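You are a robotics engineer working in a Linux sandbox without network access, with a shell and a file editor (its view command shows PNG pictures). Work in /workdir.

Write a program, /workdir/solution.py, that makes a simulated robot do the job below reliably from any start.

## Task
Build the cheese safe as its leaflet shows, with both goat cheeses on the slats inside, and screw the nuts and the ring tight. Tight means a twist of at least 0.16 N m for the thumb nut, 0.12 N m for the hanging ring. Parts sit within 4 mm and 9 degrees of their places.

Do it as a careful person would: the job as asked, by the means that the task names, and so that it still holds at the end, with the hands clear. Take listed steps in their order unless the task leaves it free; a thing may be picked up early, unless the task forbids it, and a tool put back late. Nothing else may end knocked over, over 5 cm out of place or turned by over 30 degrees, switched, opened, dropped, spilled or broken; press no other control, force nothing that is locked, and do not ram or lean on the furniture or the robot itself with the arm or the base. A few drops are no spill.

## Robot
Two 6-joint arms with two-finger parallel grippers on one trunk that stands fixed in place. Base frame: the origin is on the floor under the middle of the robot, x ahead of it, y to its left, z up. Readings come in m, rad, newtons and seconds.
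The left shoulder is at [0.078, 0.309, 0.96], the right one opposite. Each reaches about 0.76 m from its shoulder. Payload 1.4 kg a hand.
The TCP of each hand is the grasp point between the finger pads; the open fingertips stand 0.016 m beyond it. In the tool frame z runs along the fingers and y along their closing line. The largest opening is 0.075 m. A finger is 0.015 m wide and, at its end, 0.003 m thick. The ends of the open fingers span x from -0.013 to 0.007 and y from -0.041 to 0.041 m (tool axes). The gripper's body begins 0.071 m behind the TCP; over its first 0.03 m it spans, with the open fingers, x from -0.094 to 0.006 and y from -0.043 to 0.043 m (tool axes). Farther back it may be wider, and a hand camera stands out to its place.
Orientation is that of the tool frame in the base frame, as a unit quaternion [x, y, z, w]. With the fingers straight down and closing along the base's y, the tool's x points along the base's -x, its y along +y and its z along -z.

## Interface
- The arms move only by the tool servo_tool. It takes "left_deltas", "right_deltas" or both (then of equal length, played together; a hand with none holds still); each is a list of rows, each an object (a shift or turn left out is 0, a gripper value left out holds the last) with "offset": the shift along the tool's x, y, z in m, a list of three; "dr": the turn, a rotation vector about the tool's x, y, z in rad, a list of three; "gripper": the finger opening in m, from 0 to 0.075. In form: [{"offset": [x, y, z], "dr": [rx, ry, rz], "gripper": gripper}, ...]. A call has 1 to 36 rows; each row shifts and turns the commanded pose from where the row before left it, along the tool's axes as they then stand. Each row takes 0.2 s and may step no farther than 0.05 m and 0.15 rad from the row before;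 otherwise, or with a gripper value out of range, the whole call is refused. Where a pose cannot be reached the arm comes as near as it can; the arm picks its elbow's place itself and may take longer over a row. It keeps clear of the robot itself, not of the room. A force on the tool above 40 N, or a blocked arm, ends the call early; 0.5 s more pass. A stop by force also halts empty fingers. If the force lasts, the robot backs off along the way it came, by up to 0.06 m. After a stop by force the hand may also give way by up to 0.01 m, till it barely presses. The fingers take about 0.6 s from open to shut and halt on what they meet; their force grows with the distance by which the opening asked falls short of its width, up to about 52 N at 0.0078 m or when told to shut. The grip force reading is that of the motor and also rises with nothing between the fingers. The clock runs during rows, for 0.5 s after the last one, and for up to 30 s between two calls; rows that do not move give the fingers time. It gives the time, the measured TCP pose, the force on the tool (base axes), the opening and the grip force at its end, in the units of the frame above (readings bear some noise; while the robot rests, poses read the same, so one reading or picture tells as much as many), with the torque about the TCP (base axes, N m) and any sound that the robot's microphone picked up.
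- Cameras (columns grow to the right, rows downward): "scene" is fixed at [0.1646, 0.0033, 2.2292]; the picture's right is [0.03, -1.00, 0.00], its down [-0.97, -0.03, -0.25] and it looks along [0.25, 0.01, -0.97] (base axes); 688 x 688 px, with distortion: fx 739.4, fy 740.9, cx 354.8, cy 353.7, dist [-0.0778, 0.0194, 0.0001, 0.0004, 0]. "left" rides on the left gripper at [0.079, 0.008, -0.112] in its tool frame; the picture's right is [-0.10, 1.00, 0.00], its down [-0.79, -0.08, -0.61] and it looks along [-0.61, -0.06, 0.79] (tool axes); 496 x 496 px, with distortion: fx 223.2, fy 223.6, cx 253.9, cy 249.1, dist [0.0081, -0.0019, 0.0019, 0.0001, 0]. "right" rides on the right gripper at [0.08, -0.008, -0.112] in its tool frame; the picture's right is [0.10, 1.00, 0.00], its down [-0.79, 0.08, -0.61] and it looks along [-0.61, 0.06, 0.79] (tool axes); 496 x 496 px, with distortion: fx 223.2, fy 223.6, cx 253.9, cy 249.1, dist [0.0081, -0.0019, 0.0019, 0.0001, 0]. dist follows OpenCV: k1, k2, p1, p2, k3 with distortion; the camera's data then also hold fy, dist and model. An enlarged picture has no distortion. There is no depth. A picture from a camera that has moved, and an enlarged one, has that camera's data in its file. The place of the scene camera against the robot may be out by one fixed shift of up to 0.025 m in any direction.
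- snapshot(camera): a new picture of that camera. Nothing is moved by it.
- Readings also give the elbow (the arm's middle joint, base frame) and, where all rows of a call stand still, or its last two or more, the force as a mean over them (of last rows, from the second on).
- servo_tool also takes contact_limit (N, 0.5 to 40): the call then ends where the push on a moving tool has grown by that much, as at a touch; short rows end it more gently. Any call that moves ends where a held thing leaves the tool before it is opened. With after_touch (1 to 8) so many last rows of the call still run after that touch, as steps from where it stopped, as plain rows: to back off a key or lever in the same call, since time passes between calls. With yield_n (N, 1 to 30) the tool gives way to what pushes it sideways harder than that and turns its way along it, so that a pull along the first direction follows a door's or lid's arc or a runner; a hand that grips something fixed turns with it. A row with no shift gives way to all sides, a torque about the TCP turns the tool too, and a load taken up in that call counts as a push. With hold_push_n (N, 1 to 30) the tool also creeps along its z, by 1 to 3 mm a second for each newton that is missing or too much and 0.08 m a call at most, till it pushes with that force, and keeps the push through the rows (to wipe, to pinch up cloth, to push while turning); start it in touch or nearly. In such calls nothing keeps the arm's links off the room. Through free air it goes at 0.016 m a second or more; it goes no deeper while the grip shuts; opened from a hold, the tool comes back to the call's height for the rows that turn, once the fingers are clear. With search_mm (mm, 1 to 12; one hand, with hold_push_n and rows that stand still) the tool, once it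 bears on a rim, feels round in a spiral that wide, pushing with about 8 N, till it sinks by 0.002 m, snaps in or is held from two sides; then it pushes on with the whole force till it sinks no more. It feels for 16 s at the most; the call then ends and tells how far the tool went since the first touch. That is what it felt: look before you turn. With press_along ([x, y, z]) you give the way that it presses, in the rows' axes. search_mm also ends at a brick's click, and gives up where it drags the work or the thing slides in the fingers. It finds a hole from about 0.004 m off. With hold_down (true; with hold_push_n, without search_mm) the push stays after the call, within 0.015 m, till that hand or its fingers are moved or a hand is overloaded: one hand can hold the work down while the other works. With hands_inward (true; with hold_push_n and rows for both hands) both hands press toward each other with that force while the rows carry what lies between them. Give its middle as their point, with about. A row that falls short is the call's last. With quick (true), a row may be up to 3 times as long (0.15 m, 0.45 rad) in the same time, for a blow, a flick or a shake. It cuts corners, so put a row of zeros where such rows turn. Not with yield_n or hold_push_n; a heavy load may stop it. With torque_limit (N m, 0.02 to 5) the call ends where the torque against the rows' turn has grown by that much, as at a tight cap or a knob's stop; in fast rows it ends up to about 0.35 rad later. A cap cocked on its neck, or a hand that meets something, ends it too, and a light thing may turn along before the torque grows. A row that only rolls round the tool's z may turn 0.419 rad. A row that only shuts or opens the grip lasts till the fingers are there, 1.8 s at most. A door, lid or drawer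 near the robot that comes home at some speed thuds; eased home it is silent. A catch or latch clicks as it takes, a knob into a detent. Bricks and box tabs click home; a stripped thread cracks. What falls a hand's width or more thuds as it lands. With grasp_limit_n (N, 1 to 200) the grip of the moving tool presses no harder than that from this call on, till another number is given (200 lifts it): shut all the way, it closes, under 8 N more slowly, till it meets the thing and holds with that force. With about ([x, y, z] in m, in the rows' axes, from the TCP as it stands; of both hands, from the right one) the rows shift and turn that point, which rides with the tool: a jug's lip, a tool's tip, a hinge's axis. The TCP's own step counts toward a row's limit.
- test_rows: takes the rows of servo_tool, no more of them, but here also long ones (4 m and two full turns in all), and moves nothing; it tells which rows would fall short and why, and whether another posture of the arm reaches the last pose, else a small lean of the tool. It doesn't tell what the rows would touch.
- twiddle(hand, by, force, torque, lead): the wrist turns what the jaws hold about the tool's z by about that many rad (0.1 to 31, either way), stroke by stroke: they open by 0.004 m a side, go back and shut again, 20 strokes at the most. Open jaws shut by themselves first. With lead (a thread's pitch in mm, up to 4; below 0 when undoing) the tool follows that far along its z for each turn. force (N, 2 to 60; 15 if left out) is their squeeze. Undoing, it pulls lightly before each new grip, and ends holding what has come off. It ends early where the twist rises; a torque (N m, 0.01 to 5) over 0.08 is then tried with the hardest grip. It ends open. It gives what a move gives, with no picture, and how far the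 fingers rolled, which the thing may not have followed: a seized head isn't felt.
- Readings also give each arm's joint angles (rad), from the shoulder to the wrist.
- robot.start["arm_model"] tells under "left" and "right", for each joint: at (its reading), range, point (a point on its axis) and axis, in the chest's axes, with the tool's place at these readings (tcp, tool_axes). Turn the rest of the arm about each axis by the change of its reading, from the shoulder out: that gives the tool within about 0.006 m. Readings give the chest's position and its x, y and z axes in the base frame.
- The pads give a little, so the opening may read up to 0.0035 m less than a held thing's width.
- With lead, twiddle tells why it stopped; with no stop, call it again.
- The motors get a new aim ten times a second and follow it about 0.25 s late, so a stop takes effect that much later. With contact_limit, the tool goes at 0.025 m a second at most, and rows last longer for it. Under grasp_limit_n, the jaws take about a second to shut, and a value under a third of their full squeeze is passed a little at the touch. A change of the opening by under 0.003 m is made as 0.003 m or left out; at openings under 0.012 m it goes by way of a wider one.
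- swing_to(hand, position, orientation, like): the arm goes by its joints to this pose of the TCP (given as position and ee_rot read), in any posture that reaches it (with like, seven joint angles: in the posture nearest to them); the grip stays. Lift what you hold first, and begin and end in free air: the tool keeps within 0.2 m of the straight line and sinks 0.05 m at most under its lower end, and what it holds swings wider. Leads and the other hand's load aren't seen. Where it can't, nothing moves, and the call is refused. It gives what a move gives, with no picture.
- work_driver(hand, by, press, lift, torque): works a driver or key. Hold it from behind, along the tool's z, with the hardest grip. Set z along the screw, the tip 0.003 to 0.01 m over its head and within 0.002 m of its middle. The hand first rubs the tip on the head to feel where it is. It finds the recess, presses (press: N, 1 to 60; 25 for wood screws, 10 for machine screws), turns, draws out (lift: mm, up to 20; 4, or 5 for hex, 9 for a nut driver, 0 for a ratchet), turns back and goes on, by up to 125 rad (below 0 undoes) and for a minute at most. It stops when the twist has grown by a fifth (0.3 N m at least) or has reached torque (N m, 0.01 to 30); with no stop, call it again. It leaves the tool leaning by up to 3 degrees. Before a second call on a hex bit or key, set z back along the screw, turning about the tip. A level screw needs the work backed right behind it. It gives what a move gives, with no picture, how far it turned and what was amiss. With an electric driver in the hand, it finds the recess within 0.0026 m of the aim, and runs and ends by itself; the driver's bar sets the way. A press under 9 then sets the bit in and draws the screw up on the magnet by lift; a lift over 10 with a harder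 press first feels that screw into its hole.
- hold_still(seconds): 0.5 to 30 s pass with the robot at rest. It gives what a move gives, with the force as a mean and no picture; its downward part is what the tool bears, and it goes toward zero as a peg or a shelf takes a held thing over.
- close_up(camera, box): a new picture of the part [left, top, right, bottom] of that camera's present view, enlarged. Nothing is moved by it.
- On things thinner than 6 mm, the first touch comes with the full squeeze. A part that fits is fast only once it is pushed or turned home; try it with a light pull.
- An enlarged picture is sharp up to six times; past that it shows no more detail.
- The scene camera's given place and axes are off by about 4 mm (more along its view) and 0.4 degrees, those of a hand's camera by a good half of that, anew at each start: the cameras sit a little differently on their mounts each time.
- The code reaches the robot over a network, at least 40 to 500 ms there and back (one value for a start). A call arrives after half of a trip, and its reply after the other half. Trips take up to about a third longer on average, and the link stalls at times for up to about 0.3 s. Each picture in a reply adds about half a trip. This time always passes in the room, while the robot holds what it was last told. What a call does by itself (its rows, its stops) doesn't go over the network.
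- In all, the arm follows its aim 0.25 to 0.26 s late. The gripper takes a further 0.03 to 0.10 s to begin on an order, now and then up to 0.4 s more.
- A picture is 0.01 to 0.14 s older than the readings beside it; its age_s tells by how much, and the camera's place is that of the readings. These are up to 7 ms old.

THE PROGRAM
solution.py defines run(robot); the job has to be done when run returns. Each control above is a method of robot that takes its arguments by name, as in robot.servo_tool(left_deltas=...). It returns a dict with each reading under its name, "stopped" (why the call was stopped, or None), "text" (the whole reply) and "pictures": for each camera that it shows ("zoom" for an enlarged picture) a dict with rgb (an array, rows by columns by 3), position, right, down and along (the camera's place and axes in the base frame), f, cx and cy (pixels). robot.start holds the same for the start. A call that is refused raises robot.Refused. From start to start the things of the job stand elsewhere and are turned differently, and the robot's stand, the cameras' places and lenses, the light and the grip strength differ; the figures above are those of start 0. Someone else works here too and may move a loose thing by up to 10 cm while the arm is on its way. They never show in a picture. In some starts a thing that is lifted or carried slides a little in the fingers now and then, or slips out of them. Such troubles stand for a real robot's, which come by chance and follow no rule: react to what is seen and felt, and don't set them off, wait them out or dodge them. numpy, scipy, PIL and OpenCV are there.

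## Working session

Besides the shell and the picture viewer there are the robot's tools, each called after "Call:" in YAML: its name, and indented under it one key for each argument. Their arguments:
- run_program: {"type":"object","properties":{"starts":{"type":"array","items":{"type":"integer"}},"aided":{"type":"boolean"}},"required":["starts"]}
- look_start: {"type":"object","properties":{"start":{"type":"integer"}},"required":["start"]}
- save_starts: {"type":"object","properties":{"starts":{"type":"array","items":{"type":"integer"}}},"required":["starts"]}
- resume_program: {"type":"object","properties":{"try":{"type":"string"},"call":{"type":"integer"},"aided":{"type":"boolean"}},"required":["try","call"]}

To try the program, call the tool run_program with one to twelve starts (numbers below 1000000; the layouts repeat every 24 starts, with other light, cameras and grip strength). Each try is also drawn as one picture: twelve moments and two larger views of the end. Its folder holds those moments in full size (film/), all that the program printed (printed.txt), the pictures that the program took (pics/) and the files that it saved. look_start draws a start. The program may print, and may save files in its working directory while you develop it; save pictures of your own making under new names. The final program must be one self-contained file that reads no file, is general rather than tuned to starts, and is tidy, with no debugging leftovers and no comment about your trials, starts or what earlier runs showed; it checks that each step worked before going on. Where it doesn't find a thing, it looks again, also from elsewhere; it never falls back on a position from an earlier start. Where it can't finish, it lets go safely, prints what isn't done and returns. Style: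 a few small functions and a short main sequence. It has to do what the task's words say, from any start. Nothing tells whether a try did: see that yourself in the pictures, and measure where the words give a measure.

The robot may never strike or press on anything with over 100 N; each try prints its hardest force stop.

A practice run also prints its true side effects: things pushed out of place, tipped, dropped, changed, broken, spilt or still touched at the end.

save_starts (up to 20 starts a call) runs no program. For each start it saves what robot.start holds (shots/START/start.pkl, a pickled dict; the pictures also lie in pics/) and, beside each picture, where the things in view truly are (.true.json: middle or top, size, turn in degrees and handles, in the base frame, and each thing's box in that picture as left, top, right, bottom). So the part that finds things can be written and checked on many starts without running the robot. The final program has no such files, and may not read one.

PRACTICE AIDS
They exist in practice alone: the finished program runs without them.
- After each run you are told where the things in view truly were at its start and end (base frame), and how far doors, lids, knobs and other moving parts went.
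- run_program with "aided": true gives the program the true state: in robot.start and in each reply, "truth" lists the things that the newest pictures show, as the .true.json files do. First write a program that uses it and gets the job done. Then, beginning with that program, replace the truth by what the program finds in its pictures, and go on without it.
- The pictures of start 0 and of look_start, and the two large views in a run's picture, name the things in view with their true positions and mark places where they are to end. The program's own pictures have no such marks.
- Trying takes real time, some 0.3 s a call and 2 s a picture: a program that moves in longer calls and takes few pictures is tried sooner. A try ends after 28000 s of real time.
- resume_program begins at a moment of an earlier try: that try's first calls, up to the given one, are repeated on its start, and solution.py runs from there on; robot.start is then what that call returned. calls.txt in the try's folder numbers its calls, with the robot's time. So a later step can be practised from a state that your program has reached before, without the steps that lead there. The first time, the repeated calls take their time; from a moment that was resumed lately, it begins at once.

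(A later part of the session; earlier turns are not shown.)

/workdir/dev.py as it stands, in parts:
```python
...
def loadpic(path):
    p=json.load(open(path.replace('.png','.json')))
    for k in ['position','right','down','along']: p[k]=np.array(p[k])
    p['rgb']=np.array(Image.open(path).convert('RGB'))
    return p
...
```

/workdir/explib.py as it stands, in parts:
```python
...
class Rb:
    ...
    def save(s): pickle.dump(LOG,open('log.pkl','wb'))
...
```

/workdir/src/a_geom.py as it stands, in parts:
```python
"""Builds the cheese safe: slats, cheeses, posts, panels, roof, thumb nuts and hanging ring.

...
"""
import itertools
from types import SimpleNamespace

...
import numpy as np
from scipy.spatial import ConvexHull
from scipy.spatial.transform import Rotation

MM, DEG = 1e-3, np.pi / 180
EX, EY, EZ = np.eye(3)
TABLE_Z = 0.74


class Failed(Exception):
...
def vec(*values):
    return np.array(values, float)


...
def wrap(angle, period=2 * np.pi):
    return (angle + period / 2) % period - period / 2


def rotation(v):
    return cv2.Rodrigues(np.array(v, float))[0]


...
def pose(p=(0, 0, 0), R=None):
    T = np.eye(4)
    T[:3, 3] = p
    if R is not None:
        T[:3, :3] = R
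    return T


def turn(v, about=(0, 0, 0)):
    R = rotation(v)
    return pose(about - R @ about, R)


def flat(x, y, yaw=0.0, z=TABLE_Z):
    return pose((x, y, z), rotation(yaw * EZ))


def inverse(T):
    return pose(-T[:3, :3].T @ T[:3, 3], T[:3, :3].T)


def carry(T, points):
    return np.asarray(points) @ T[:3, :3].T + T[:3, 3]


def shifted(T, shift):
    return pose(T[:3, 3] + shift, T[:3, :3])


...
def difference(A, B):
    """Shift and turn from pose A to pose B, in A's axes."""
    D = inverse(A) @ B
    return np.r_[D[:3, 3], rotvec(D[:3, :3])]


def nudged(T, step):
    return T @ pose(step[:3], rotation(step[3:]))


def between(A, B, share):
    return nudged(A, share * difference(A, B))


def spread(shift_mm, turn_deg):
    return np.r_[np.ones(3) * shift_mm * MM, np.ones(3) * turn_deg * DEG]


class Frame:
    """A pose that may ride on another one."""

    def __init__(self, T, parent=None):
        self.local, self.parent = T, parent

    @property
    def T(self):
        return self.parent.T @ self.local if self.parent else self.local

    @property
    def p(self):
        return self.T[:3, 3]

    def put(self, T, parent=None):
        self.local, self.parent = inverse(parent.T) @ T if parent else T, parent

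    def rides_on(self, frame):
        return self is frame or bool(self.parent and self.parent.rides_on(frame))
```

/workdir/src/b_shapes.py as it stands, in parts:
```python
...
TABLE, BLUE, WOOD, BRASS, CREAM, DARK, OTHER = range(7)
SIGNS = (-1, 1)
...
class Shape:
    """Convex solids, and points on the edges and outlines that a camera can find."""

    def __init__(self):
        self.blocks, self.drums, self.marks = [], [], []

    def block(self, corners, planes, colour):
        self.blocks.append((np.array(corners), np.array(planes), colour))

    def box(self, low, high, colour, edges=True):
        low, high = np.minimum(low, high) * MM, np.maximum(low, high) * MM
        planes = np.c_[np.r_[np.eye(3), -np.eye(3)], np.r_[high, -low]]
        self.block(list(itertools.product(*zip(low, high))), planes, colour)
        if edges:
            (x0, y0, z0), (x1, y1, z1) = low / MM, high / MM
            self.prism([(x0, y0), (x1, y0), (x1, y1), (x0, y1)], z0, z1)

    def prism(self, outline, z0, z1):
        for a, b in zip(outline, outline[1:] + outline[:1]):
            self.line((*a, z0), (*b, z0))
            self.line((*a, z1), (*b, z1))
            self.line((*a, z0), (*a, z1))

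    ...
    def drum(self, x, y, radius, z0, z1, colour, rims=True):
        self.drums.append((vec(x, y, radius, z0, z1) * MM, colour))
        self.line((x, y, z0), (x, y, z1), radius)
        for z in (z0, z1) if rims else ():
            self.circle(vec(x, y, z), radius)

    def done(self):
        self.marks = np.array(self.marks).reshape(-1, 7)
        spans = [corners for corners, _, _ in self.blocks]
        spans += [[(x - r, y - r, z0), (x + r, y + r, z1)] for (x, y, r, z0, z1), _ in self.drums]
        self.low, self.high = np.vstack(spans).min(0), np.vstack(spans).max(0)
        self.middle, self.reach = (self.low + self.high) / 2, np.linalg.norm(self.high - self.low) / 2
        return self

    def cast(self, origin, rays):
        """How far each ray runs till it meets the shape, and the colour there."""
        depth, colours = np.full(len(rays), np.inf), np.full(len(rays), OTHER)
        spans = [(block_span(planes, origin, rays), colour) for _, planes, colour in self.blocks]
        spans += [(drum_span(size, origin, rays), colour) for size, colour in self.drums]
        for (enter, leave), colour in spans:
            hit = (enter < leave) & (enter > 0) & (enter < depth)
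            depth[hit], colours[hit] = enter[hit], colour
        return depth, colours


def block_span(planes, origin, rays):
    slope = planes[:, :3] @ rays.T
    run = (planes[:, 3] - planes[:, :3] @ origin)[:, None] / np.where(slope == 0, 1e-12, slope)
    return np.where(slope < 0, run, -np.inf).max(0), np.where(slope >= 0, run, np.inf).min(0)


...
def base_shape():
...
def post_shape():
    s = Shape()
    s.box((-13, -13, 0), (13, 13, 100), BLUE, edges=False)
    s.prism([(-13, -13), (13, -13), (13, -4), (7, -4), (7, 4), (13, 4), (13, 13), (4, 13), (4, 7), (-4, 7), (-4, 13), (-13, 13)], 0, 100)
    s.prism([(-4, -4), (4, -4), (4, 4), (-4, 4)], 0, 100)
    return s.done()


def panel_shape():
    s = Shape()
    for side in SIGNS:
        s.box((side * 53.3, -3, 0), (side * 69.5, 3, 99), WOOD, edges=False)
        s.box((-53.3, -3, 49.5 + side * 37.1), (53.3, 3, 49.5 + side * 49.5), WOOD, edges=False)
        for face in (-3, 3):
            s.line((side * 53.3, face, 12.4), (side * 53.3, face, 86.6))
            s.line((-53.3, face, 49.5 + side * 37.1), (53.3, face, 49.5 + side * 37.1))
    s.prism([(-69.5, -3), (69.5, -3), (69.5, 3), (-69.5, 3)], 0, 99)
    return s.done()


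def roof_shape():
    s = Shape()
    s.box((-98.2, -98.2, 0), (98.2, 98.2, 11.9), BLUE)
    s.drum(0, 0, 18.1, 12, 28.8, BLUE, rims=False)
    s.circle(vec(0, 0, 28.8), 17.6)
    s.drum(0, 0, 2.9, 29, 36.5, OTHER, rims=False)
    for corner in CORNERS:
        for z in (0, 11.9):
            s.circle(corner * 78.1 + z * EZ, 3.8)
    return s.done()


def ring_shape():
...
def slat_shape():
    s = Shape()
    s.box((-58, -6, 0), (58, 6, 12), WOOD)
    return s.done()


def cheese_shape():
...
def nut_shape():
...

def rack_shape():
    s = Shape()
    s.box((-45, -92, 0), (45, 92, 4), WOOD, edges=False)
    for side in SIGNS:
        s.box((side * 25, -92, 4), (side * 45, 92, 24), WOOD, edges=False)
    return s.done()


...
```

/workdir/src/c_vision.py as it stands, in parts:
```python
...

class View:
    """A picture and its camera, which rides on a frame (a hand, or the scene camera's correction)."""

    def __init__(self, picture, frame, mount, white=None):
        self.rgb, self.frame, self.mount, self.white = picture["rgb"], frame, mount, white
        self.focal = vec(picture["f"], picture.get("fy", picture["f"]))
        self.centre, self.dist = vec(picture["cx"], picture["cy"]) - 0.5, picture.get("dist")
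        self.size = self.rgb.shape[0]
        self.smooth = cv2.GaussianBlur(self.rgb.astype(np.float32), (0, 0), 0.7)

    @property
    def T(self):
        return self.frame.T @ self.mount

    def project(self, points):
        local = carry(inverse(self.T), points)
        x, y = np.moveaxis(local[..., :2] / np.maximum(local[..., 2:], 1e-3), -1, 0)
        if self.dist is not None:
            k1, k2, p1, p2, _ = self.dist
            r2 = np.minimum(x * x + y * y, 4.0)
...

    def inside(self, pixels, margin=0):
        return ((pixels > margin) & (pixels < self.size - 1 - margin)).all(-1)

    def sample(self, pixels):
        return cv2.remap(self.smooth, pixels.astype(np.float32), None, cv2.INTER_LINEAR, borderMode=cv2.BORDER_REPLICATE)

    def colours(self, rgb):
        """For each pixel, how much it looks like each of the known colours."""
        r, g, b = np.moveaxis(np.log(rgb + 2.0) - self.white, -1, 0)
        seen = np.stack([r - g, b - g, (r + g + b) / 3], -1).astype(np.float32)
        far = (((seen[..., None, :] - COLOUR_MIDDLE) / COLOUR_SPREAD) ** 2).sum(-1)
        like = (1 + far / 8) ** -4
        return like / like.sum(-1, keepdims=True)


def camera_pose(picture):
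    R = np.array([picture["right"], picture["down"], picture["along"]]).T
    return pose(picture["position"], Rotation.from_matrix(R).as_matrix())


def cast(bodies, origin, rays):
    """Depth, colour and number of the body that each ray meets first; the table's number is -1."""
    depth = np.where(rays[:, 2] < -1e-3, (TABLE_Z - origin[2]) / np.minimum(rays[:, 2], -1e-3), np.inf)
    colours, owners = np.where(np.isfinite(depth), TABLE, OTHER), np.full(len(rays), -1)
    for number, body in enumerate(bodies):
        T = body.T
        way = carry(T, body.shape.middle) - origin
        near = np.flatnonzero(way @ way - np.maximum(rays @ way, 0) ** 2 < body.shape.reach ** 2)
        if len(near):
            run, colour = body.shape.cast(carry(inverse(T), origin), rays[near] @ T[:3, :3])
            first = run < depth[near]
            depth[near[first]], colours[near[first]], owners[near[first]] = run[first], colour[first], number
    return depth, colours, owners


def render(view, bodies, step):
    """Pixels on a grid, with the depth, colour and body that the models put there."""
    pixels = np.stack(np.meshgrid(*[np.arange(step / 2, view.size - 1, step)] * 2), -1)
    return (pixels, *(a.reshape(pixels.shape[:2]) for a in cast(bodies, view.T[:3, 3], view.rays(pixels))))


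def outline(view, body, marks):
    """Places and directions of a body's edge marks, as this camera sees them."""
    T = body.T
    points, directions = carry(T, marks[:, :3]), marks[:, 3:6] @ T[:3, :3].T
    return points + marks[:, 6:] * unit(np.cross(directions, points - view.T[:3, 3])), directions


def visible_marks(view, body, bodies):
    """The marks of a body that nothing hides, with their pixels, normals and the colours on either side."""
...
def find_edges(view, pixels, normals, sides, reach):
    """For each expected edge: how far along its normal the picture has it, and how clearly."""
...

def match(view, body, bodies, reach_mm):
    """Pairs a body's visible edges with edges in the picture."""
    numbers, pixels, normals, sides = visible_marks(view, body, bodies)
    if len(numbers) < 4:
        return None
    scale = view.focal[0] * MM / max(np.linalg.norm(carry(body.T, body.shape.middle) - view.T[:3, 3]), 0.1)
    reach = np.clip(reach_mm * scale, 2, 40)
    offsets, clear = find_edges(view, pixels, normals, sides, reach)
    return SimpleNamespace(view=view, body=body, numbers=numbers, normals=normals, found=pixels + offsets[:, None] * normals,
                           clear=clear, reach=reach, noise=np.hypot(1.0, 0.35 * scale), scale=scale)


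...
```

```bash
cd /workdir; python3 - <<'E'
exec(open('/workdir/dev.py').read())
from scipy.optimize import least_squares
log=pickle.load(open('runs/009_start0/log.pkl','rb'))
print({k:v for k,v in log[1][2].items() if k.startswith('left') or k=='stopped'})
for n in (16,13,12,3,21):
    f=glob.glob(f'runs/0??_start{n}/pics/003_scene.png')[-1]
    p=loadpic(f); v=View(p,Frame(np.eye(4)),camera_pose(p))
    rgb=v.smooth; m=((rgb.min(-1)>0.72*rgb.max(-1))&(rgb.max(-1)>110)).astype(np.uint8)
    cs=cv2.findContours(m,cv2.RETR_EXTERNAL,cv2.CHAIN_APPROX_NONE)[0]
    u=v.project(vec(0.9,-0.1,0.82))
    c=max(cs,key=lambda c:cv2.pointPolygonTest(cv2.convexHull(c),tuple(map(float,u)),True))
    q=cv2.approxPolyN(cv2.convexHull(c),4)[0].reshape(-1,2) if hasattr(cv2,'approxPolyN') else None
    def f(x):
        P=[(0,x[3],0),(0,-x[3],0),(x[4],x[3],x[5]),(x[4],-x[3],x[5])]
        U=v.project(carry(flat(*x[:3]),P)); return (U-q[np.linalg.norm(U[:,None]-q,axis=2).argmin(1)]).ravel()
    s=least_squares(f,[0.8,-0.1,0,0.22,0.2,0.2]); print(n,s.x,np.abs(s.fun).max())
E
```

```text
{'stopped': None, 'left_position': [0.2204, 0.5514, 1.0195], 'left_ee_rot': [-0.498, 0.867, 0.001, 0.005], 'left_wrist_force': [-1.0, -1.7, -1.3], 'left_wrist_torque': [0.01, -0.02, 0.0], 'left_finger_gap': 0.0749, 'left_finger_force': 0.1, 'left_joint angles': [-1.009, 0.276, 0.0, 1.351, 1.506, 1.569, 0.035], 'left_elbow': [0.1091, 0.378, 1.2141]}
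16 [ 0.8094  0.0415 -0.2049  0.2424  0.0592  0.3514] 21.932642015539784
13 [ 0.8036 -0.0393  0.0047  0.2155  0.1556  0.2685] 0.3704575237384802
12 [ 0.816  -0.0063 -0.1483  0.2199  0.1562  0.263 ] 3.307077996256112
3 [ 0.8193 -0.057   0.1667  0.2181  0.1526  0.2716] 2.3906584362942453
21 [ 0.8293 -0.0644  0.2252  0.2141  0.1541  0.2685] 0.48086329035635345
```

```bash
cd /workdir
python3 - <<'E'
s=open('src/a_geom.py').read()
a=s.index("class Frame:")
s=s[:a]+'''def adjoint(T):
    """Takes a small shift and turn in T's axes to the same motion about the base frame's origin."""
    A = np.zeros((6, 6))
    A[:3, :3] = A[3:, 3:] = T[:3, :3]
    A[:3, 3:] = np.cross(T[:3, 3], T[:3, :3].T).T
    return A


# ---------------------------------------------------------------- what is known, and how well

class Frame:
    """A pose that may ride on another one. Its gain takes its entries in the filter to its own motion."""
    index, gain = None, np.eye(6)

    def __init__(self, local, parent=None):
        self.local, self.parent = local, parent

    @property
    def T(self):
        return self.parent.T @ self.local if self.parent else self.local

    @property
    def p(self):
        return self.T[:3, 3]

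    def nudge(self, step):
        self.local = nudged(self.local, step)


class Belief:
    """A Kalman filter over the cameras' mounts, the arms' errors and the places of all parts."""

    def __init__(self):
        self.frames, self.P = [], np.zeros((0, 0))

    def add(self, frame, doubt):
        frame.index = len(self.P) + np.arange(len(doubt))
        self.frames.append(frame)
        self.P = block_diag(self.P, np.diag(doubt ** 2))
        return frame

    def slope(self, frame):
        """How a frame moves with each entry of the filter."""
        S = np.zeros((6, len(self.P)))
        while frame:
            if frame.index is not None:
                S[:, frame.index] = adjoint(frame.T) @ frame.gain
            frame = frame.parent
        return S

    def nudge(self, step):
        for frame in self.frames:
            frame.nudge(step[frame.index])

    def loosen(self, frame, doubt, axes=np.eye(3)):
        """Adds doubt about a frame, given along the axes named."""
        M = block_diag(*[frame.T[:3, :3].T @ axes] * 2) * doubt
        self.P[np.ix_(frame.index, frame.index)] += M @ M.T

    def fade(self, index, keep, doubt):
        self.P[index] *= np.reshape(keep, (-1, 1))
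        self.P[:, index] *= keep
        self.P[index, index] += (1 - np.square(keep)) * doubt ** 2

    def put(self, frame, T, parent, doubt, axes=np.eye(3)):
        """Sets a frame anew and forgets what was known of it."""
        frame.local, frame.parent = inverse(parent.T) @ T if parent else T, parent
        self.fade(frame.index, 0.0, 0.0)
        self.loosen(frame, doubt, axes)

    def attach(self, frame, parent):
        """Lets a frame ride on another one from now on, and keeps what is known of it."""
        F, T = np.eye(len(self.P)), frame.T
        F[frame.index] = adjoint(inverse(T)) @ (self.slope(frame) - self.slope(parent))
        frame.local, frame.parent = inverse(parent.T) @ T if parent else T, parent
        self.P = F @ self.P @ F.T

    def doubt(self, frame, other, at):
        """The doubt about one frame against another, in the axes of the pose at."""
        S = adjoint(inverse(at)) @ (self.slope(frame) - self.slope(other))
        return np.sqrt(np.abs(np.diag(S @ self.P @ S.T)))

    def state(self):
        return self.P.copy(), [dict(vars(frame)) for frame in self.frames]

    def restore(self, state):
        self.P = state[0].copy()
        for frame, values in zip(self.frames, state[1]):
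            vars(frame).update(values)


'''
s=s.replace("from scipy.spatial import ConvexHull\n","from scipy.linalg import block_diag\nfrom scipy.sparse.csgraph import dijkstra\nfrom scipy.spatial import ConvexHull\n")
s=s.replace('''def inverse(T):
    return pose(-T[:3, :3].T @ T[:3, 3], T[:3, :3].T)
''','''def inverse(T):
    return np.linalg.inv(T)
''')
s=s.replace('''    return np.asarray(points) @ T[:3, :3].T + T[:3, 3]
''','''    return np.asarray(points) @ T[:3, :3].T + T[:3, 3]
''')
s=s.replace('''    return pose(T[:3, 3] + shift, T[:3, :3])
''','''    moved = np.array(T)
    moved[..., :3, 3] += shift
    return moved
''')
open('src/a_geom.py','w').write(s)

s=open('src/b_shapes.py').read()
s=s.replace('''    def block(self, corners, planes, colour):
        self.blocks.append((np.array(corners), np.array(planes), colour))

    def box(self, low, high, colour, edges=True):
        low, high = np.minimum(low, high) * MM, np.maximum(low, high) * MM
        planes = np.c_[np.r_[np.eye(3), -np.eye(3)], np.r_[high, -low]]
        self.block(list(itertools.product(*zip(low, high))), planes, colour)
        if edges:
            (x0, y0, z0), (x1, y1, z1) = low / MM, high / MM
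''','''    def hull(self, corners, colour):
        planes = ConvexHull(np.array(corners) * MM).equations * (1, 1, 1, -1)
        self.blocks.append((np.array(corners) * MM, np.unique(planes.round(6), axis=0), colour))

    def box(self, low, high, colour, edges=True):
        low, high = np.minimum(low, high), np.maximum(low, high)
        planes = np.c_[np.r_[np.eye(3), -np.eye(3)], np.r_[high, -low] * MM]
        self.blocks.append((np.array(list(itertools.product(*zip(low, high)))) * MM, planes, colour))
        if edges:
            (x0, y0, z0), (x1, y1, z1) = low, high
''')
s=s.replace('''"""Convex solids, and points on the edges and outlines that a camera can find."""''','''"""Convex solids (given in mm), and marks on the edges and outlines that a camera can find."""''')
a=s.index("    def done(self):"); b=s.index("    def cast(self")
s=s[:a]+'''    def done(self, spacing=6 * MM):
        self.marks = np.array(self.marks).reshape(-1, 7)
        skins = [block_skin(corners, planes, spacing) for corners, planes, _ in self.blocks]
        self.skin = np.vstack(skins + [drum_skin(size, spacing) for size, _ in self.drums])
        self.low, self.high = self.skin.min(0), self.skin.max(0)
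        self.middle, self.reach = (self.low + self.high) / 2, np.linalg.norm(self.high - self.low) / 2
        self.corners = self.skin[ConvexHull(self.skin).vertices]
        return self

    def distance(self, points):
        """About how far each point lies outside the shape; never too much."""
        gaps = [(planes[:, :3] @ points.T - planes[:, 3:]).max(0) for _, planes, _ in self.blocks]
        for (x, y, radius, z0, z1), _ in self.drums:
            beyond = np.abs(points[:, 2] - (z0 + z1) / 2) - (z1 - z0) / 2
            gaps.append(np.maximum(np.hypot(points[:, 0] - x, points[:, 1] - y) - radius, beyond))
        return np.min(gaps, 0)

'''+s[b:]
s=s.replace('''def block_span(''','''def steps(low, high, spacing):
    return np.linspace(low, high, int(np.ceil(np.linalg.norm(high - low) / spacing)) + 1)


def block_skin(corners, planes, spacing):
    grid = np.stack(np.meshgrid(*map(steps, corners.min(0), corners.max(0), [spacing] * 3)), -1).reshape(-1, 3)
    depth = (planes[:, 3] - grid @ planes[:, :3].T).min(1)
    return np.r_[corners, grid[(depth > -1e-5) & (depth < 0.55 * spacing)]]


def drum_skin(size, spacing):
    x, y, radius, z0, z1 = size
    rings = [(radius, z) for z in steps(z0, z1, spacing)] + [(r, z1) for r in steps(0, radius, spacing)]
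    return np.array([(x + r * np.cos(a), y + r * np.sin(a), z) for r, z in rings for a in steps(0, 2 * np.pi, spacing / max(r, spacing))])


def block_span(''',1)
a=s.index("def panel_shape():"); b=s.index("def roof_shape")
s=s[:a]+'''def panel_shape(places=((0, 0),)):
    s = Shape()
    for (y, z), side in itertools.product(places, SIGNS):
        s.box((side * 53.3, y - 3, z), (side * 69.5, y + 3, z + 99), WOOD, edges=False)
        s.box((-53.3, y - 3, z + 49.5 + side * 37.1), (53.3, y + 3, z + 49.5 + side * 49.5), WOOD, edges=False)
        for face in (y - 3, y + 3):
            s.line((side * 53.3, face, z + 12.4), (side * 53.3, face, z + 86.6))
            s.line((-53.3, face, z + 49.5 + side * 37.1), (53.3, face, z + 49.5 + side * 37.1))
    for y, z in places:
        s.prism([(-69.5, y - 3), (69.5, y - 3), (69.5, y + 3), (-69.5, y + 3)], z, z + 99)
    return s


'''+s[b:]
a=s.index("def rack_shape():")
s=s[:a]+'''def rack_shape(s):
    s.box((-49, -97, 0), (49, 97, 4), WOOD, edges=False)
    ends = [-97] + [y + side * 4 for y, _ in RACK_SLOTS for side in SIGNS] + [97]
    for side, (y0, y1) in itertools.product(SIGNS, zip(ends[::2], ends[1::2])):
        s.box((side * 33, y0, 4), (side * 49, y1, 18), WOOD, edges=False)
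    return s


def leaflet_shape():
    s = Shape()
    s.hull([(x, y, z) for x, z in ((0, 0), (155, 268), (310, 0)) for y in (-215, 215)], OTHER)
    for side in SIGNS:
        s.line((0, side * 215, 0), (155, side * 215, 268))
    s.line((0, -215, 0), (0, 215, 0))
    s.line((155, -215, 268), (155, 215, 268))
    return s.done(15 * MM)


def link_shape(low, high):
    s = Shape()
    s.box(low, high, DARK, edges=False)
    return s.done(20 * MM)


@functools.cache
def hand_shape(gap_mm):
    """The gripper in its tool frame, with its camera."""
    s = Shape()
    for side in SIGNS:
        finger = ((7, 0, 16), (-7, 0, 16), (7, 3, 16), (-7, 3, 16), (7, 0, -66), (-82, 0, -66), (7, 28, -66), (-82, 28, -66))
        s.hull([(x, side * (gap_mm / 2 + y), z) for x, y, z in finger], DARK)
    s.box((-94, -50, -98), (8, 50, -66), DARK, edges=False)
    s.drum(-44, 0, 36, -200, -98, DARK, rims=False)
    housing = [vec(80, y, -112) + up * vec(0.79, 0, 0.61) + ahead * vec(-0.61, 0, 0.79)
               for y in (-22, 22) for up in (-21, 21) for ahead in (-25, 1)]
    s.hull(housing, DARK)
    s.hull([(x, y, z) for y in (-15, 15) for x, z in ((-15, -150), (-15, -125), (66, -126), (85, -150))], DARK)
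    return s.done(12 * MM)


RACK_SLOTS = [(y, 4) for y in (-75, -25, 25, 75)]
SHAPES = dict(base=base_shape(), post=post_shape(), panel=panel_shape().done(), roof=roof_shape(), ring=ring_shape(), slat=slat_shape(),
              cheese=cheese_shape(), nut=nut_shape(), leaflet=leaflet_shape(), rack=rack_shape(panel_shape(RACK_SLOTS)).done())
EMPTY_RACK = rack_shape(Shape()).done()
LINKS = [link_shape((-45, -50, -50), (45, 50, 310)), link_shape((-95, -50, -45), (45, 50, 280)), link_shape((-42, -42, -35), (42, 42, 110))]
CHEST = link_shape((-120, -425, 840), (165, 425, 905))


class Body(Frame):
    """A part, or a piece of the robot, at its present place."""

    def __init__(self, kind, T, parent=None, shape=None):
        super().__init__(T, parent)
        self.kind, self.shape, self.seat = kind, shape or SHAPES[kind], None


'''
open('src/b_shapes.py','w').write(s)
s=open('src/a_geom.py').read().replace("import itertools\n","import functools\nimport itertools\n"); open('src/a_geom.py','w').write(s)

s=open('src/c_vision.py').read()
a=s.index("class View:"); b=s.index("    @property\n    def T(self)")
s=s[:a]+'''class View:
    """A picture and the camera that took it."""

    def __init__(self, picture, camera):
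        self.camera, self.rgb, self.size = camera, picture["rgb"], len(picture["rgb"])
        self.mount = inverse(camera.as_read()) @ camera_pose(picture)
        self.focal = vec(picture["f"], picture.get("fy", picture["f"]))
        self.centre, self.dist = vec(picture["cx"], picture["cy"]) - 0.5, picture.get("dist")
        self.smooth = cv2.GaussianBlur(self.rgb.astype(np.float32), (0, 0), 0.7)

'''+s[b:]
s=s.replace("return self.frame.T @ self.mount","return self.camera.T @ self.mount").replace("- self.white,","- self.camera.white,")
s=s.replace('''    def inside(self''','''    def on_level(self, pixels, z):
        origin, rays = self.T[:3, 3], self.rays(pixels)
        return origin + rays * (z - origin[2]) / np.minimum(rays[:, 2:], -1e-3)

    def scale(self, point):
        """Pixels to a metre at this point."""
        return self.focal[0] / max(np.linalg.norm(point - self.T[:3, 3]), 0.08)

    def inside(self''')
s=s.replace('''def camera_pose(picture):
    R = np.array([picture["right"], picture["down"], picture["along"]]).T
    return pose(picture["position"], Rotation.from_matrix(R).as_matrix())
''','''def camera_pose(picture):
    R = np.array([picture["right"], picture["down"], picture["along"]]).T
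    return pose(picture["position"], Rotation.from_matrix(R).as_matrix())


class Camera(Frame):
    """The scene camera, or one that rides on an arm."""

    def __init__(self, robot, name, arm=None):
        picture = robot.start["pictures"][name]
        self.nominal = (inverse(arm.reading) if arm else np.eye(4)) @ camera_pose(picture)
        super().__init__(self.nominal, arm)
        self.robot, self.name, self.white = robot, name, None
        self.whole = View(picture, self)

    def as_read(self):
        return self.parent.reading @ self.nominal if self.parent else self.nominal

    def zoom(self, points, least=0.2):
        """An enlarged picture round these points; least is its smallest share of the whole view."""
        size = self.whole.size
        pixels = np.clip(self.whole.project(points), 0, size)
        half = np.clip(np.ptp(pixels, axis=0).max() * 0.55, least * size / 2, size / 2)
        middle = np.clip((pixels.min(0) + pixels.max(0)) / 2, half, size - half)
        box = [int(edge) for edge in (*(middle - half), *(middle + half))]
        return View(self.robot.close_up(camera=self.name, box=box)["pictures"]["zoom"], self)
''')
a=s.index("def match(view")
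s=s[:a]+'''def match(view, body, bodies, reach):
    """Pairs a body's visible edges with edges in the picture, no farther off than reach."""
    numbers, pixels, normals, sides = visible_marks(view, body, bodies)
    if len(numbers) < 6:
        return None
    scale = view.scale(carry(body.T, body.shape.marks[numbers, :3].mean(0)))
    reach = np.clip(reach * scale, 2, 40)
    offsets, clear = find_edges(view, pixels, normals, sides, reach)
    return SimpleNamespace(view=view, body=body, marks=body.shape.marks[numbers], normals=normals,
                           found=pixels + offsets[:, None] * normals, clear=clear, reach=reach, scale=scale)


def misfit(pair):
    points, _ = outline(pair.view, pair.body, pair.marks)
    return points, ((pair.view.project(points) - pair.found) * pair.normals).sum(1)


def normal_equations(belief, pairs):
    H, b = np.zeros_like(belief.P), np.zeros(len(belief.P))
    for pair in pairs:
        (points, error), camera = misfit(pair), pair.view.T
        local = carry(inverse(camera), points)
        across = pair.normals * pair.view.focal / local[:, 2:]
        slope = np.c_[across, -(across * local[:, :2]).sum(1) / local[:, 2]] @ camera[:3, :3].T
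        J, S = np.c_[slope, np.cross(points, slope)], belief.slope(pair.body) - belief.slope(pair.view.camera)
        weight = pair.clear / (1 + (error / (0.3 * pair.reach)) ** 2) ** 2
        weight *= min(1, 3 / np.sqrt(len(error))) / (0.4 ** 2 + (0.2 * MM * pair.scale) ** 2)
        H, b = H + S.T @ (J.T @ (J * weight[:, None])) @ S, b + S.T @ (J.T @ (weight * error))
    return H, b


def in_view(view, body):
    middle = carry(body.T, body.shape.middle)
    ahead = (middle - view.T[:3, 3]) @ view.T[:3, 2] > -body.shape.reach
    return ahead and len(body.shape.marks) and view.inside(view.project(carry(body.T, body.shape.marks[::3, :3]))).any()


def stray(belief, view, body):
    """How far from their expected places a body's edges may lie, across the line of sight."""
    doubt = belief.doubt(body, view.camera, pose(carry(body.T, body.shape.middle), view.T[:3, :3]))
    return 2.2 * np.hypot(doubt[:2].max(), doubt[3:].max() * body.shape.reach)


def fit(belief, views, targets, bodies, reach=None, first_step=None):
    """Corrects all that is believed till the targets' edges lie on the pictures' edges."""
    moved = np.zeros(len(belief.P)) if first_step is None else first_step
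    belief.nudge(moved)
    seen = [(view, body, reach or min(stray(belief, view, body), 0.012)) for view in views for body in targets if in_view(view, body)]
    farthest = max([far for _, _, far in seen], default=0)
    for share in (1, 0.8, 0.5, 0.3, 0.15, 0) if farthest > 4 * MM else (1, 0.5, 0):
        pairs = [pair for view, body, far in seen if (pair := match(view, body, bodies, MM + share * far))]
        for _ in range(3):
            H, b = normal_equations(belief, pairs)
            P = np.linalg.solve(np.eye(len(H)) + belief.P @ H, belief.P)
            step = P @ (H @ moved - b) - moved
            belief.nudge(step)
            moved = moved + step
    belief.P = (P + P.T) / 2
    return pairs


def agreement(pairs, body=None):
    """The share of the expected edges that was found in place, and their number."""
    good = [np.minimum(pair.clear / 0.25, 1) * (np.abs(misfit(pair)[1]) < max(1.0, 0.6 * MM * pair.scale))
            for pair in pairs if body in (None, pair.body)]
    return (np.concatenate(good).mean(), sum(map(len, good))) if good else (0.0, 0)


def table_white(view, bodies):
    """The camera's colour of the table, against which all other colours are judged."""
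    pixels, depth, colours, _ = render(view, bodies, view.size / 60)
    spots = view.on_level(pixels, TABLE_Z).reshape(*depth.shape, 3)
    near = (colours == TABLE) & (np.abs(spots[..., :2] - (0.6, 0)) < (0.25, 0.55)).all(-1)
    seen = np.log(view.sample(pixels)[near] + 2)
    reddest = seen[:, 0] - seen[:, 1] + 0.5 * (seen[:, 2] - seen[:, 1])
    return np.median(seen[reddest > np.percentile(reddest, 80) - 0.12], 0)


def coloured_points(view, bodies, targets):
    """Points on and round the targets, with the colours that they should have."""
    pixels, depth, colours, owners = render(view, bodies, view.size / 70)
    wanted = np.isin(owners, [bodies.index(body) for body in targets])
    keep = cv2.dilate(wanted.astype(np.uint8), np.ones((5, 5))) > 0
    keep &= (colours != OTHER) & ~np.array([body.kind == "robot" for body in bodies] + [False])[owners]
    return view.T[:3, 3] + view.rays(pixels[keep]) * depth[keep, None], colours[keep]


def rough_step(belief, view, targets, bodies, cells=124):
    """A first correction, from draws of what may be, that brings the colours in the picture into place."""
    points, colours = coloured_points(view, bodies, targets)
    if len(points) < 20:
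        return None
    like = view.colours(cv2.resize(view.smooth, (cells, cells), interpolation=cv2.INTER_AREA))
    like[render(view, [body for body in bodies if body.kind == "robot"], view.size / cells)[3] >= 0] = 0.3
    S = belief.slope(targets[0]) - belief.slope(view.camera)
    root = np.linalg.cholesky(S @ belief.P @ S.T + 1e-12 * np.eye(6))
    draws = RANDOM.normal(size=(900, 6)) * 1.3
    for _ in range(4):
        motions = draws @ root.T
        pixels = view.project(points + motions[:, None, :3] + np.cross(motions[:, None, 3:], points))
        x, y = np.clip(np.moveaxis(pixels, -1, 0) * cells / view.size, 0, cells - 1).astype(int)
        score = np.where(view.inside(pixels), like[y, x, colours], 0.3).mean(1) - 0.001 * (draws ** 2).sum(1)
        best = draws[np.argsort(-score)[:12]]
        draws = np.r_[best, RANDOM.multivariate_normal(best[:4].mean(0), np.cov(best.T), 250)]
    return belief.P @ S.T @ np.linalg.solve(root.T, best[0])


'''
open('src/c_vision.py','w').write(s)
s=open('src/a_geom.py').read().replace("TABLE_Z = 0.74\n","TABLE_Z = 0.74\nRANDOM = np.random.default_rng(1)\n"); open('src/a_geom.py','w').write(s)
E
cat > src/d_arm.py <<'E'
# ---------------------------------------------------------------- arms

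JOINT_LOW, JOINT_HIGH = vec(-2.4, -1.2, 0.5, -1.47, -1.35, -1.98), vec(2.4, 1.95, 2.75, 1.47, 1.35, 1.98)
JOINT_AXES = (2, 1, 1, 1, 0, 2)
JOINT_SHIFTS = [(0, 0, 0), (0.02, 0, 0), (0, 0, 0.264), (-0.06, 0, 0.245), (0, 0, 0.074), (0, 0, 0)]
WRIST_TO_TCP = vec(0.044, 0, 0.1663)
LINK_MASSES = vec(0, 0, 0.9, 0.5, 0.6, 0.8)
# Each joint may read wrong by a fixed angle, by a share of its angle, by its load and by its play.
JOINT_DOUBT = np.repeat(vec(2.0, 0.6, 0.25, 0.13), 6) * DEG
MIDDLE_POSTURE = vec(0, 0.6, 1.3, 0.8, 0, 0)


def joint_frames(shoulder, q):
    """The frames behind the six joints, and the tool's; q may be a stack of postures."""
    frames, T = [], pose(shoulder)
    for angle, axis, shift in zip(np.moveaxis(q, -1, 0), JOINT_AXES, JOINT_SHIFTS):
        step, a, b = np.tile(pose(shift), (*np.shape(angle), 1, 1)), (axis + 1) % 3, (axis + 2) % 3
        step[..., a, a] = step[..., b, b] = np.cos(angle)
        step[..., b, a], step[..., a, b] = np.sin(angle), -np.sin(angle)
        frames.append(T := T @ step)
    return frames + [T @ pose(WRIST_TO_TCP)]


def joint_angles(shoulder, T):
    """The posture for each tool pose; where it is too far, the elbow comes out straight."""
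    x, y, z = np.moveaxis(T[..., :3, 3] - T[..., :3, :3] @ WRIST_TO_TCP - shoulder, -1, 0)
    swivel = np.arctan2(y, x)
    c, s = np.cos(swivel)[..., None], np.sin(swivel)[..., None]
    ahead, aside = c * T[..., 0, :3] + s * T[..., 1, :3], c * T[..., 1, :3] - s * T[..., 0, :3]
    pitch = np.arctan2(ahead[..., 2], T[..., 2, 2])
    out, up = np.hypot(x, y) - 0.02 - 0.074 * np.sin(pitch), z - 0.074 * np.cos(pitch)
    upper, fore = 0.264, np.hypot(0.06, 0.245)
    bend = np.arccos(np.clip((out ** 2 + up ** 2 - upper ** 2 - fore ** 2) / (2 * upper * fore), -1, 1))
    lift, elbow = np.arctan2(out, up) - np.arctan2(fore * np.sin(bend), upper + fore * np.cos(bend)), bend + np.arctan2(0.06, 0.245)
    return np.stack([swivel, lift, elbow, wrap(pitch - lift - elbow), -np.arcsin(np.clip(aside[..., 2], -1, 1)),
                     np.arctan2(aside[..., 0], aside[..., 1])], -1)


def leeway(q):
    """How far a posture is from the nearest end of a joint; below zero it can't be taken."""
    return np.minimum(q - JOINT_LOW, JOINT_HIGH - q).min(-1)


def heading_pose(p, heading, pitch):
    """The tool at p, leaning by pitch from straight down towards the heading."""
    return pose(p, rotation(heading * EZ) @ rotation((np.pi - pitch) * EY))


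class Arm(Frame):
    """One arm. As a frame it is the true pose of the tool, which the filter tells from the read one."""

    def __init__(self, robot, name, belief):
        super().__init__(np.eye(4))
        self.robot, self.name, self.belief = robot, name, belief
        self.side = 1 if name == "left" else -1
        self.shoulder, self.errors, self.read_q = vec(0.06, 0.3 * self.side, 0.96), np.zeros(24), None
        self.hand, self.held = Body("robot", np.eye(4), self, hand_shape(75)), None
        self.links = [Body("robot", np.eye(4), shape=shape) for shape in LINKS]
        belief.add(self, JOINT_DOUBT)
        self.read(robot.start)
        self.camera = belief.add(Camera(robot, name, self), spread(2.2, 0.25))

    def tool(self, q):
        return joint_frames(self.shoulder, q)[-1]

    def posture(self, T):
        return joint_angles(self.shoulder, T)

    def error_terms(self, q):
        """The joints' axes and places, and how the joints' errors follow from the filter's entries."""
        frames = joint_frames(self.shoulder, q)
        axes, places = np.array([T[:3, k] for T, k in zip(frames, JOINT_AXES)]), np.array([T[:3, 3] for T in frames[:6]])
        masses = np.r_[places[:5], [carry(frames[6], (-0.035, 0, -0.1))]]
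        loads = [np.cross(LINK_MASSES[k:] @ (masses[k:] - places[k]), -9.81 * EZ) @ axes[k] for k in range(6)]
        return axes, places, np.hstack([np.eye(6), np.diag(q - MIDDLE_POSTURE), np.diag(loads), np.eye(6)])

    def read(self, reply):
        self.reading = pose(reply[self.name + "_position"], Rotation.from_quat(reply[self.name + "_ee_rot"]).as_matrix())
        self.gap, self.force = reply[self.name + "_finger_gap"], vec(*reply[self.name + "_wrist_force"])
        self.hand.shape = hand_shape(round(self.gap / MM))
        q = self.posture(self.reading)
        if self.read_q is not None:
            travel = np.abs(q - self.read_q)
            keep = np.exp(-(travel + 0.2 * travel.sum()) / 0.1)
            self.belief.fade(self.index[18:], keep, JOINT_DOUBT[18:])
            self.errors = self.errors * np.r_[np.ones(18), keep]
        self.read_q, self.terms = q, self.error_terms(q)
        self.nudge(0)

    def nudge(self, step):
        axes, places, terms = self.terms
        self.errors = self.errors + step
        self.q = self.read_q + terms @ self.errors
        frames = joint_frames(self.shoulder, self.q)
        self.local = frames[-1]
        self.gain = adjoint(inverse(self.local)) @ np.c_[np.cross(places, axes), axes].T @ terms
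        for link, T in zip(self.links, frames[1:4]):
            link.local = T

    def rows(self, postures, speed=1.0, since=None):
        """Rows that take the true tool through these postures."""
        rows, last_q = [], self.q if since is None else since
        aim = self.tool(last_q - self.error_terms(last_q)[2] @ self.errors) if since is not None else self.reading
        for q in postures:
            tools = self.tool(np.linspace(last_q, q, 7))
            lengths = np.array([np.linalg.norm(difference(A, B).reshape(2, 3), axis=1) for A, B in zip(tools, tools[1:])])
            for true_q in np.linspace(last_q, q, int((lengths.max(0) * 6 / (0.04, 0.125)).max() / speed) + 2)[1:]:
                goal = self.tool(true_q - self.error_terms(true_q)[2] @ self.errors)
                step, aim = difference(aim, goal), goal
                rows.append(dict(offset=step[:3].tolist(), dr=step[3:].tolist()))
            last_q = q
        return rows

    def line(self, goal, start=None, spacing=0.02):
        """Postures along the straight line to a tool pose."""
        start = self.T if start is None else start
        shift, twist = np.linalg.norm(difference(start, goal).reshape(2, 3), axis=1)
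        shares = np.linspace(0, 1, int(max(shift / spacing, twist / 0.12)) + 2)[1:]
        return self.posture(np.array([between(start, goal, share) for share in shares]))


E
cat > src/e_find.py <<'E'
# ---------------------------------------------------------------- finding parts

def resting(kind, *turns):
    """How a part lies on the table after these turns, against a flat frame under its middle."""
    shape, T = SHAPES[kind], functools.reduce(np.matmul, [turn(v) for v in turns], np.eye(4))
    return shifted(T, -np.r_[carry(T, shape.middle)[:2], carry(T, shape.corners)[:, 2].min()])


# For each kind: its colour, and its ways to lie with the turns to try (step and span, in degrees).
LOOKS = dict(
    leaflet=(OTHER, [(resting("leaflet"), 6, 360)]),
    roof=(BLUE, [(resting("roof"), 5, 90)]),
    base=(WOOD, [(resting("base"), 5, 90)]),
    rack=(WOOD, [(resting("rack"), 5, 180)]),
    post=(BLUE, [(resting("post"), 15, 90), (resting("post", np.pi / 2 * EY), 8, 180)]),
    cheese=(CREAM, [(resting("cheese"), 360, 360), (resting("cheese", np.pi / 2 * EY), 15, 180)]),
    slat=(WOOD, [(resting("slat"), 4, 180)]),
    nut=(BRASS, [(resting("nut"), 360, 360)]),
    ring=(DARK, [(resting("ring", -106.2 * DEG * EX), 15, 360), (resting("ring"), 20, 180)]),
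    panel=(WOOD, [(resting("panel", np.pi / 2 * EX), 6, 180)]))
# Turns that leave a part's outline as it is, but not its edges.
VARIANTS = dict(post=[turn(k * np.pi / 2 * EZ) for k in range(4)], base=[np.eye(4), turn(np.pi / 2 * EZ)])
ON_TABLE = spread(vec(1, 1, 0.004), vec(0.015, 0.015, 1))


def unexplained(view, bodies, colour):
    """For each pixel: how much it has this colour without a known body being the reason, and whether one covers it."""
    _, _, colours, owners = render(view, bodies, 2)
    opaque = np.array([body.kind in ("robot", "leaflet") for body in bodies] + [False])[owners]
    reason = opaque | (owners >= 0) & ((colours == colour) | (colours == OTHER))
    grown = lambda mask, by: cv2.dilate(cv2.resize(mask.astype(np.uint8), (view.size,) * 2), np.ones((by, by))) > 0
    if not hasattr(view, "like"):
        view.like = view.colours(view.smooth)
    return view.like[..., colour] * ~grown(reason, 3), grown(owners >= 0, 1)


def template(view, shape, T, colour):
    """Pixel offsets on a shape and just round it, from the pixel of its middle."""
    centre, corners = view.project(carry(T, shape.middle)), view.project(carry(T, shape.corners))
    step = max(np.sqrt(np.prod(np.ptp(corners, axis=0))) / 28, 1.0)
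    grid = np.stack(np.meshgrid(*[np.arange(a - 3 * step, b + 3 * step, step) for a, b in zip(corners.min(0), corners.max(0))]), -1)
    depth, colours = shape.cast(carry(inverse(T), view.T[:3, 3]), view.rays(grid) @ T[:3, :3])
    on = (np.isfinite(depth) & (colours == colour)).reshape(grid.shape[:2])
    around = (cv2.dilate(on.astype(np.uint8), np.ones((5, 5))) > 0) & ~on
    return [np.round(grid[mask] - centre).astype(int) for mask in (on, around)]


def proposals(view, bodies, kind, cell=86):
    """Poses at which a part of this kind would explain the picture's colours, the best first."""
    (colour, rests), shape, found = LOOKS[kind], SHAPES[kind], []
    like, covered = unexplained(view, bodies, colour)
    inner = np.where(covered, np.maximum(like, 0.35), like)

    def mean(picture, pixels):
        pixels = np.clip(pixels, 0, view.size - 1)
        return picture[pixels[..., 1], pixels[..., 0]].mean(1)

    for (rest, step, span), corner in itertools.product(rests, itertools.product(range(0, view.size, cell), repeat=2)):
        height = TABLE_Z + carry(rest, shape.middle)[2]
        spot = view.on_level(vec(*corner) + cell / 2, height)[0]
        if not (0.05 < spot[0] < 1.1 and abs(spot[1]) < 0.85):
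            continue
        size = view.scale(spot) * np.sort(shape.high - shape.low)[1]
        seeds = corner + np.stack(np.meshgrid(*[np.arange(0, cell, max(int(size / 22), 2))] * 2), -1).reshape(-1, 2)
        seeds = seeds[mean(like, seeds[:, None] + RANDOM.normal(0, size / 4, (24, 2)).astype(int)) > 0.25]
        for yaw in np.arange(0, span, step) * DEG if len(seeds) else ():
            on, around = template(view, shape, flat(*spot[:2], yaw) @ rest, colour)
            scores = mean(inner, seeds[:, None] + on) - mean(like, seeds[:, None] + around)
            for k in np.argsort(-scores)[:1]:
                found.append((scores[k], flat(*view.on_level(seeds[k], height)[0, :2], yaw) @ rest))
    kept = []
    for score, T in sorted(found, key=lambda entry: -entry[0]):
        if score > 0.2 and all(np.abs(difference(T, other) / spread(20, 40)).max() > 1 for _, other in kept):
            kept.append((score, T))
    return kept


def confirm(cell, camera, body, T):
    """Fits a body to a close picture from a proposed pose, and tells how well its edges agree."""
    view, others = camera.zoom(carry(T, body.shape.corners * 1.15)), cell.bodies()
    before, results = cell.belief.state(), []
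    for variant in VARIANTS.get(body.kind, [np.eye(4)]):
        cell.belief.restore(before)
        cell.belief.put(body, T @ variant, None, ON_TABLE * spread(40, 12) / spread(1, 1))
        pairs = fit(cell.belief, [view], [body], others + [body], 3 * MM + 0.05 * body.shape.reach)
        results.append((agreement(pairs)[0], cell.belief.state()))
    share, state = max(results, key=lambda result: result[0])
    cell.belief.restore(state if share > 0.45 else before)
    return share


def find(cell, view, missing):
    """Looks in one picture for the bodies that are missing; those found join the known ones."""
    for kind in LOOKS:
        wanted, tried = [body for body in missing if body.kind == kind and body not in cell.things], []
        while wanted and len(tried) < len(wanted) + 7:
            fresh = [(score, T) for score, T in proposals(view, cell.bodies(), kind)
                     if all(np.abs(difference(T, other) / spread(6, 10)).max() > 1 for other in tried)]
            if not fresh:
                break
            tried.append(fresh[0][1])
            share = confirm(cell, view.camera, wanted[-1], fresh[0][1])
            trace("find", kind, round(fresh[0][0], 2), round(share, 2))
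            if share > 0.45:
                cell.things.append(wanted.pop())


E
cat > dev.py <<'E'
import json, pickle, glob, sys, os, time
TRACE=[]
def trace(*a): TRACE.append(a)
for _f in sorted(glob.glob('/workdir/src/[a-y]_*.py')): exec(compile(open(_f).read(),_f,'exec'))
from PIL import Image
np.set_printoptions(precision=4,suppress=True,linewidth=160)
def loadpic(path):
    p=json.load(open(path.replace('.png','.json')))
    for k in ['position','right','down','along']: p[k]=np.array(p[k])
    p['rgb']=np.array(Image.open(path).convert('RGB'))
    return p
KIND={'grooved post':'post','gauze panel':'panel','oak slat':'slat','small goat cheese':'cheese','cheese safe roof':'roof','thumb nut':'nut'}
def truth_bodies(things):
    out=[]
    for t in things:
        k=KIND.get(t['name'])
        if k: out.append(Body(k,flat(*t['centre'][:2],t['yaw']*DEG+(np.pi/2 if k=='slat' else 0),t['foot_top_z'][0])))
    return out
def overlay(view,bodies,pairs=None,k=1,allb=None,mask=False):
    im=cv2.resize(np.ascontiguousarray(view.rgb),None,fx=k,fy=k,interpolation=cv2.INTER_CUBIC)
    def px(u): return tuple(int(v) for v in ((u+0.5)*k-0.5)*16)
    if mask:
        o=render(view,allb or bodies,2)[3]; m=np.array([b.kind in('robot','rack') for b in (allb or bodies)]+[False])[o]
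        cs=cv2.findContours(cv2.resize(m.astype(np.uint8),im.shape[:2]),cv2.RETR_LIST,cv2.CHAIN_APPROX_NONE)[0]; cv2.drawContours(im,cs,-1,(255,255,0),1)
    for b in bodies:
        if b.kind=='robot' or not len(b.shape.marks): continue
        n,pix,nor,s=visible_marks(view,b,allb or bodies)
        for u,nn in zip(pix,nor):
            t=np.array([nn[1],-nn[0]])*2/k
            cv2.line(im,px(u-t),px(u+t),(0,255,0),1,cv2.LINE_AA,4)
    return im
def sheet(ims,path,cols,size):
    rows=(len(ims)+cols-1)//cols; W=np.zeros((rows*size,cols*size,3),np.uint8)
    for i,im in enumerate(ims):
        k=size/max(im.shape[:2]); im=cv2.resize(im,None,fx=k,fy=k,interpolation=cv2.INTER_AREA)[:size,:size]
        W[(i//cols)*size:(i//cols)*size+im.shape[0],(i%cols)*size:(i%cols)*size+im.shape[1]]=im
    Image.fromarray(W).save(path)
E
cat > tmp/survey.py <<'E'
exec(open('/workdir/dev.py').read())
class Replay:
    """scene close-ups made from the stored tiles"""
    def __init__(s,n):
        s.dir=glob.glob(f'runs/0{"09" if n<12 else "10"}_start{n}')[0]; s.log=pickle.load(open(s.dir+'/log.pkl','rb'))
        s.start=pickle.load(open(f'shots/{n}/start.pkl','rb')); s.n=0
        s.raw=loadpic(s.dir+'/pics/003_scene.png'); s.tiles=[loadpic(f'{s.dir}/pics/{k:03d}_zoom.png') for k in range(4,10)]
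    def close_up(s,camera,box):
        s.n+=1; cam=s.cam; raw=View(s.raw,cam); K=np.array([[box[0],box[1]],[box[2],box[3]]],float)
        d=raw.rays(K)@raw.T[:3,:3]; xy=d[:,:2]/d[:,2:]; f=688/np.ptp(xy,axis=0).max(); c=344-xy.mean(0)*f
        p=dict(s.raw,f=f,fy=f,cx=c[0],cy=c[1],dist=None); v=View(p,cam)
        px=np.stack(np.meshgrid(np.arange(688.),np.arange(688.)),-1); P=v.T[:3,3]+v.rays(px)
        out=cv2.remap(s.raw['rgb'],raw.project(P).reshape(688,688,2).astype(np.float32),None,cv2.INTER_CUBIC)
        for t in s.tiles:
            tv=View(t,cam); u=tv.project(P).reshape(688,688,2); m=tv.inside(u,2)
            if not m.any(): continue
            src=cv2.GaussianBlur(t['rgb'],(0,0),0.35*t['f']/f) if t['f']>f*1.2 else t['rgb']
            out[m]=cv2.remap(src,u.astype(np.float32),None,cv2.INTER_CUBIC)[m]
        p['rgb']=out; return dict(pictures=dict(zoom=p))
def survey(n):
    rb=Replay(n); cell=SimpleNamespace(belief=Belief(),things=[]); B=cell.belief
    cell.arms=[Arm(rb,h,B) for h in('left','right')]; cell.scene=rb.cam=B.add(Camera(rb,'scene'),spread(15,0.35))
    for a in cell.arms: a.read(rb.log[2][2])
    chest=Body('robot',np.eye(4),shape=CHEST)
    cell.bodies=lambda: cell.things+[chest]+[b for a in cell.arms for b in a.links+[a.hand]]
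    parts=[B.add(Body(k,np.eye(4)),spread(1,1)) for k,c in dict(leaflet=1,roof=1,base=1,rack=1,post=4,cheese=2,slat=4,nut=4,ring=1).items() for _ in range(c)]
    v=cell.scene.zoom([(x,y,TABLE_Z) for x in(0.2,0.95) for y in(-0.68,0.6)]); cell.scene.white=table_white(v,cell.bodies())
    TRACE.clear(); t0=time.time(); find(cell,v,parts)
    return rb,cell,parts,v,time.time()-t0
if __name__=='__main__':
  ims=[]
  for n in map(int,sys.argv[1:]):
    rb,cell,parts,v,dt=survey(n)
    print(n,'%.0fs'%dt,rb.n,'missing',[b.kind for b in parts if b not in cell.things],' '.join(f'{k[:2]}{int(a*100)}/{int(b*100)}' for _,k,a,b in TRACE))
    ims.append(overlay(v,cell.things,None,1,cell.bodies(),True))
  sheet(ims[:4],'tmp/a.png',2,688)
E
python3 tmp/survey.py 0 1 8 16
```

```text
0 102s 42 missing ['roof', 'rack', 'cheese', 'cheese'] le59/100 ro91/26 ro54/8 ro54/19 ro36/6 ro32/2 ro28/11 ro26/2 ro25/8 ba50/47 ra54/42 ra50/39 ra39/34 ra39/24 ra38/22 ra37/15 ra36/17 ra34/14 po79/85 po78/91 po70/83 po70/84 ch70/44 ch69/45 ch50/28 ch50/30 ch50/28 ch48/28 ch47/14 ch47/18 ch44/21 sl67/53 sl60/62 sl51/59 sl48/41 sl46/62 nu83/64 nu77/64 nu74/65 nu70/64 ri63/64
1 64s 29 missing ['post', 'post', 'post', 'nut', 'nut'] le57/100 ro93/94 ba59/73 ra66/65 po81/98 po42/23 po41/24 po41/17 po40/22 po40/36 po40/17 po39/13 po39/13 po36/19 ch72/70 ch70/35 ch68/72 sl67/80 sl63/80 sl60/68 sl59/86 nu78/63 nu77/64 nu27/17 nu26/34 nu21/27 nu26/31 ri53/79
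8 134s 49 missing ['roof', 'base', 'rack', 'cheese', 'cheese'] le47/100 ro88/32 ro74/37 ro41/14 ro40/10 ro40/15 ro38/5 ro37/9 ro37/6 ba63/44 ba63/42 ba60/25 ba54/22 ba46/15 ba45/18 ba39/19 ba37/21 ra64/40 ra54/42 ra45/10 ra42/7 ra40/19 ra40/11 ra38/11 ra38/36 po71/89 po64/37 po63/82 po60/82 po51/81 ch69/43 ch67/38 ch51/19 ch49/18 ch48/21 ch46/22 ch45/15 ch44/16 ch42/11 sl65/73 sl63/71 sl60/47 sl59/82 nu81/66 nu78/72 nu75/52 nu75/55 ri54/62
16 53s 22 missing ['nut'] le50/65 ro88/89 ba53/68 ra48/68 po68/97 po55/93 po50/53 po46/92 ch65/42 ch65/24 ch65/51 ch64/91 sl62/71 sl59/67 sl55/70 sl53/64 nu78/73 nu78/75 nu75/71 nu28/19 ri60/67
```

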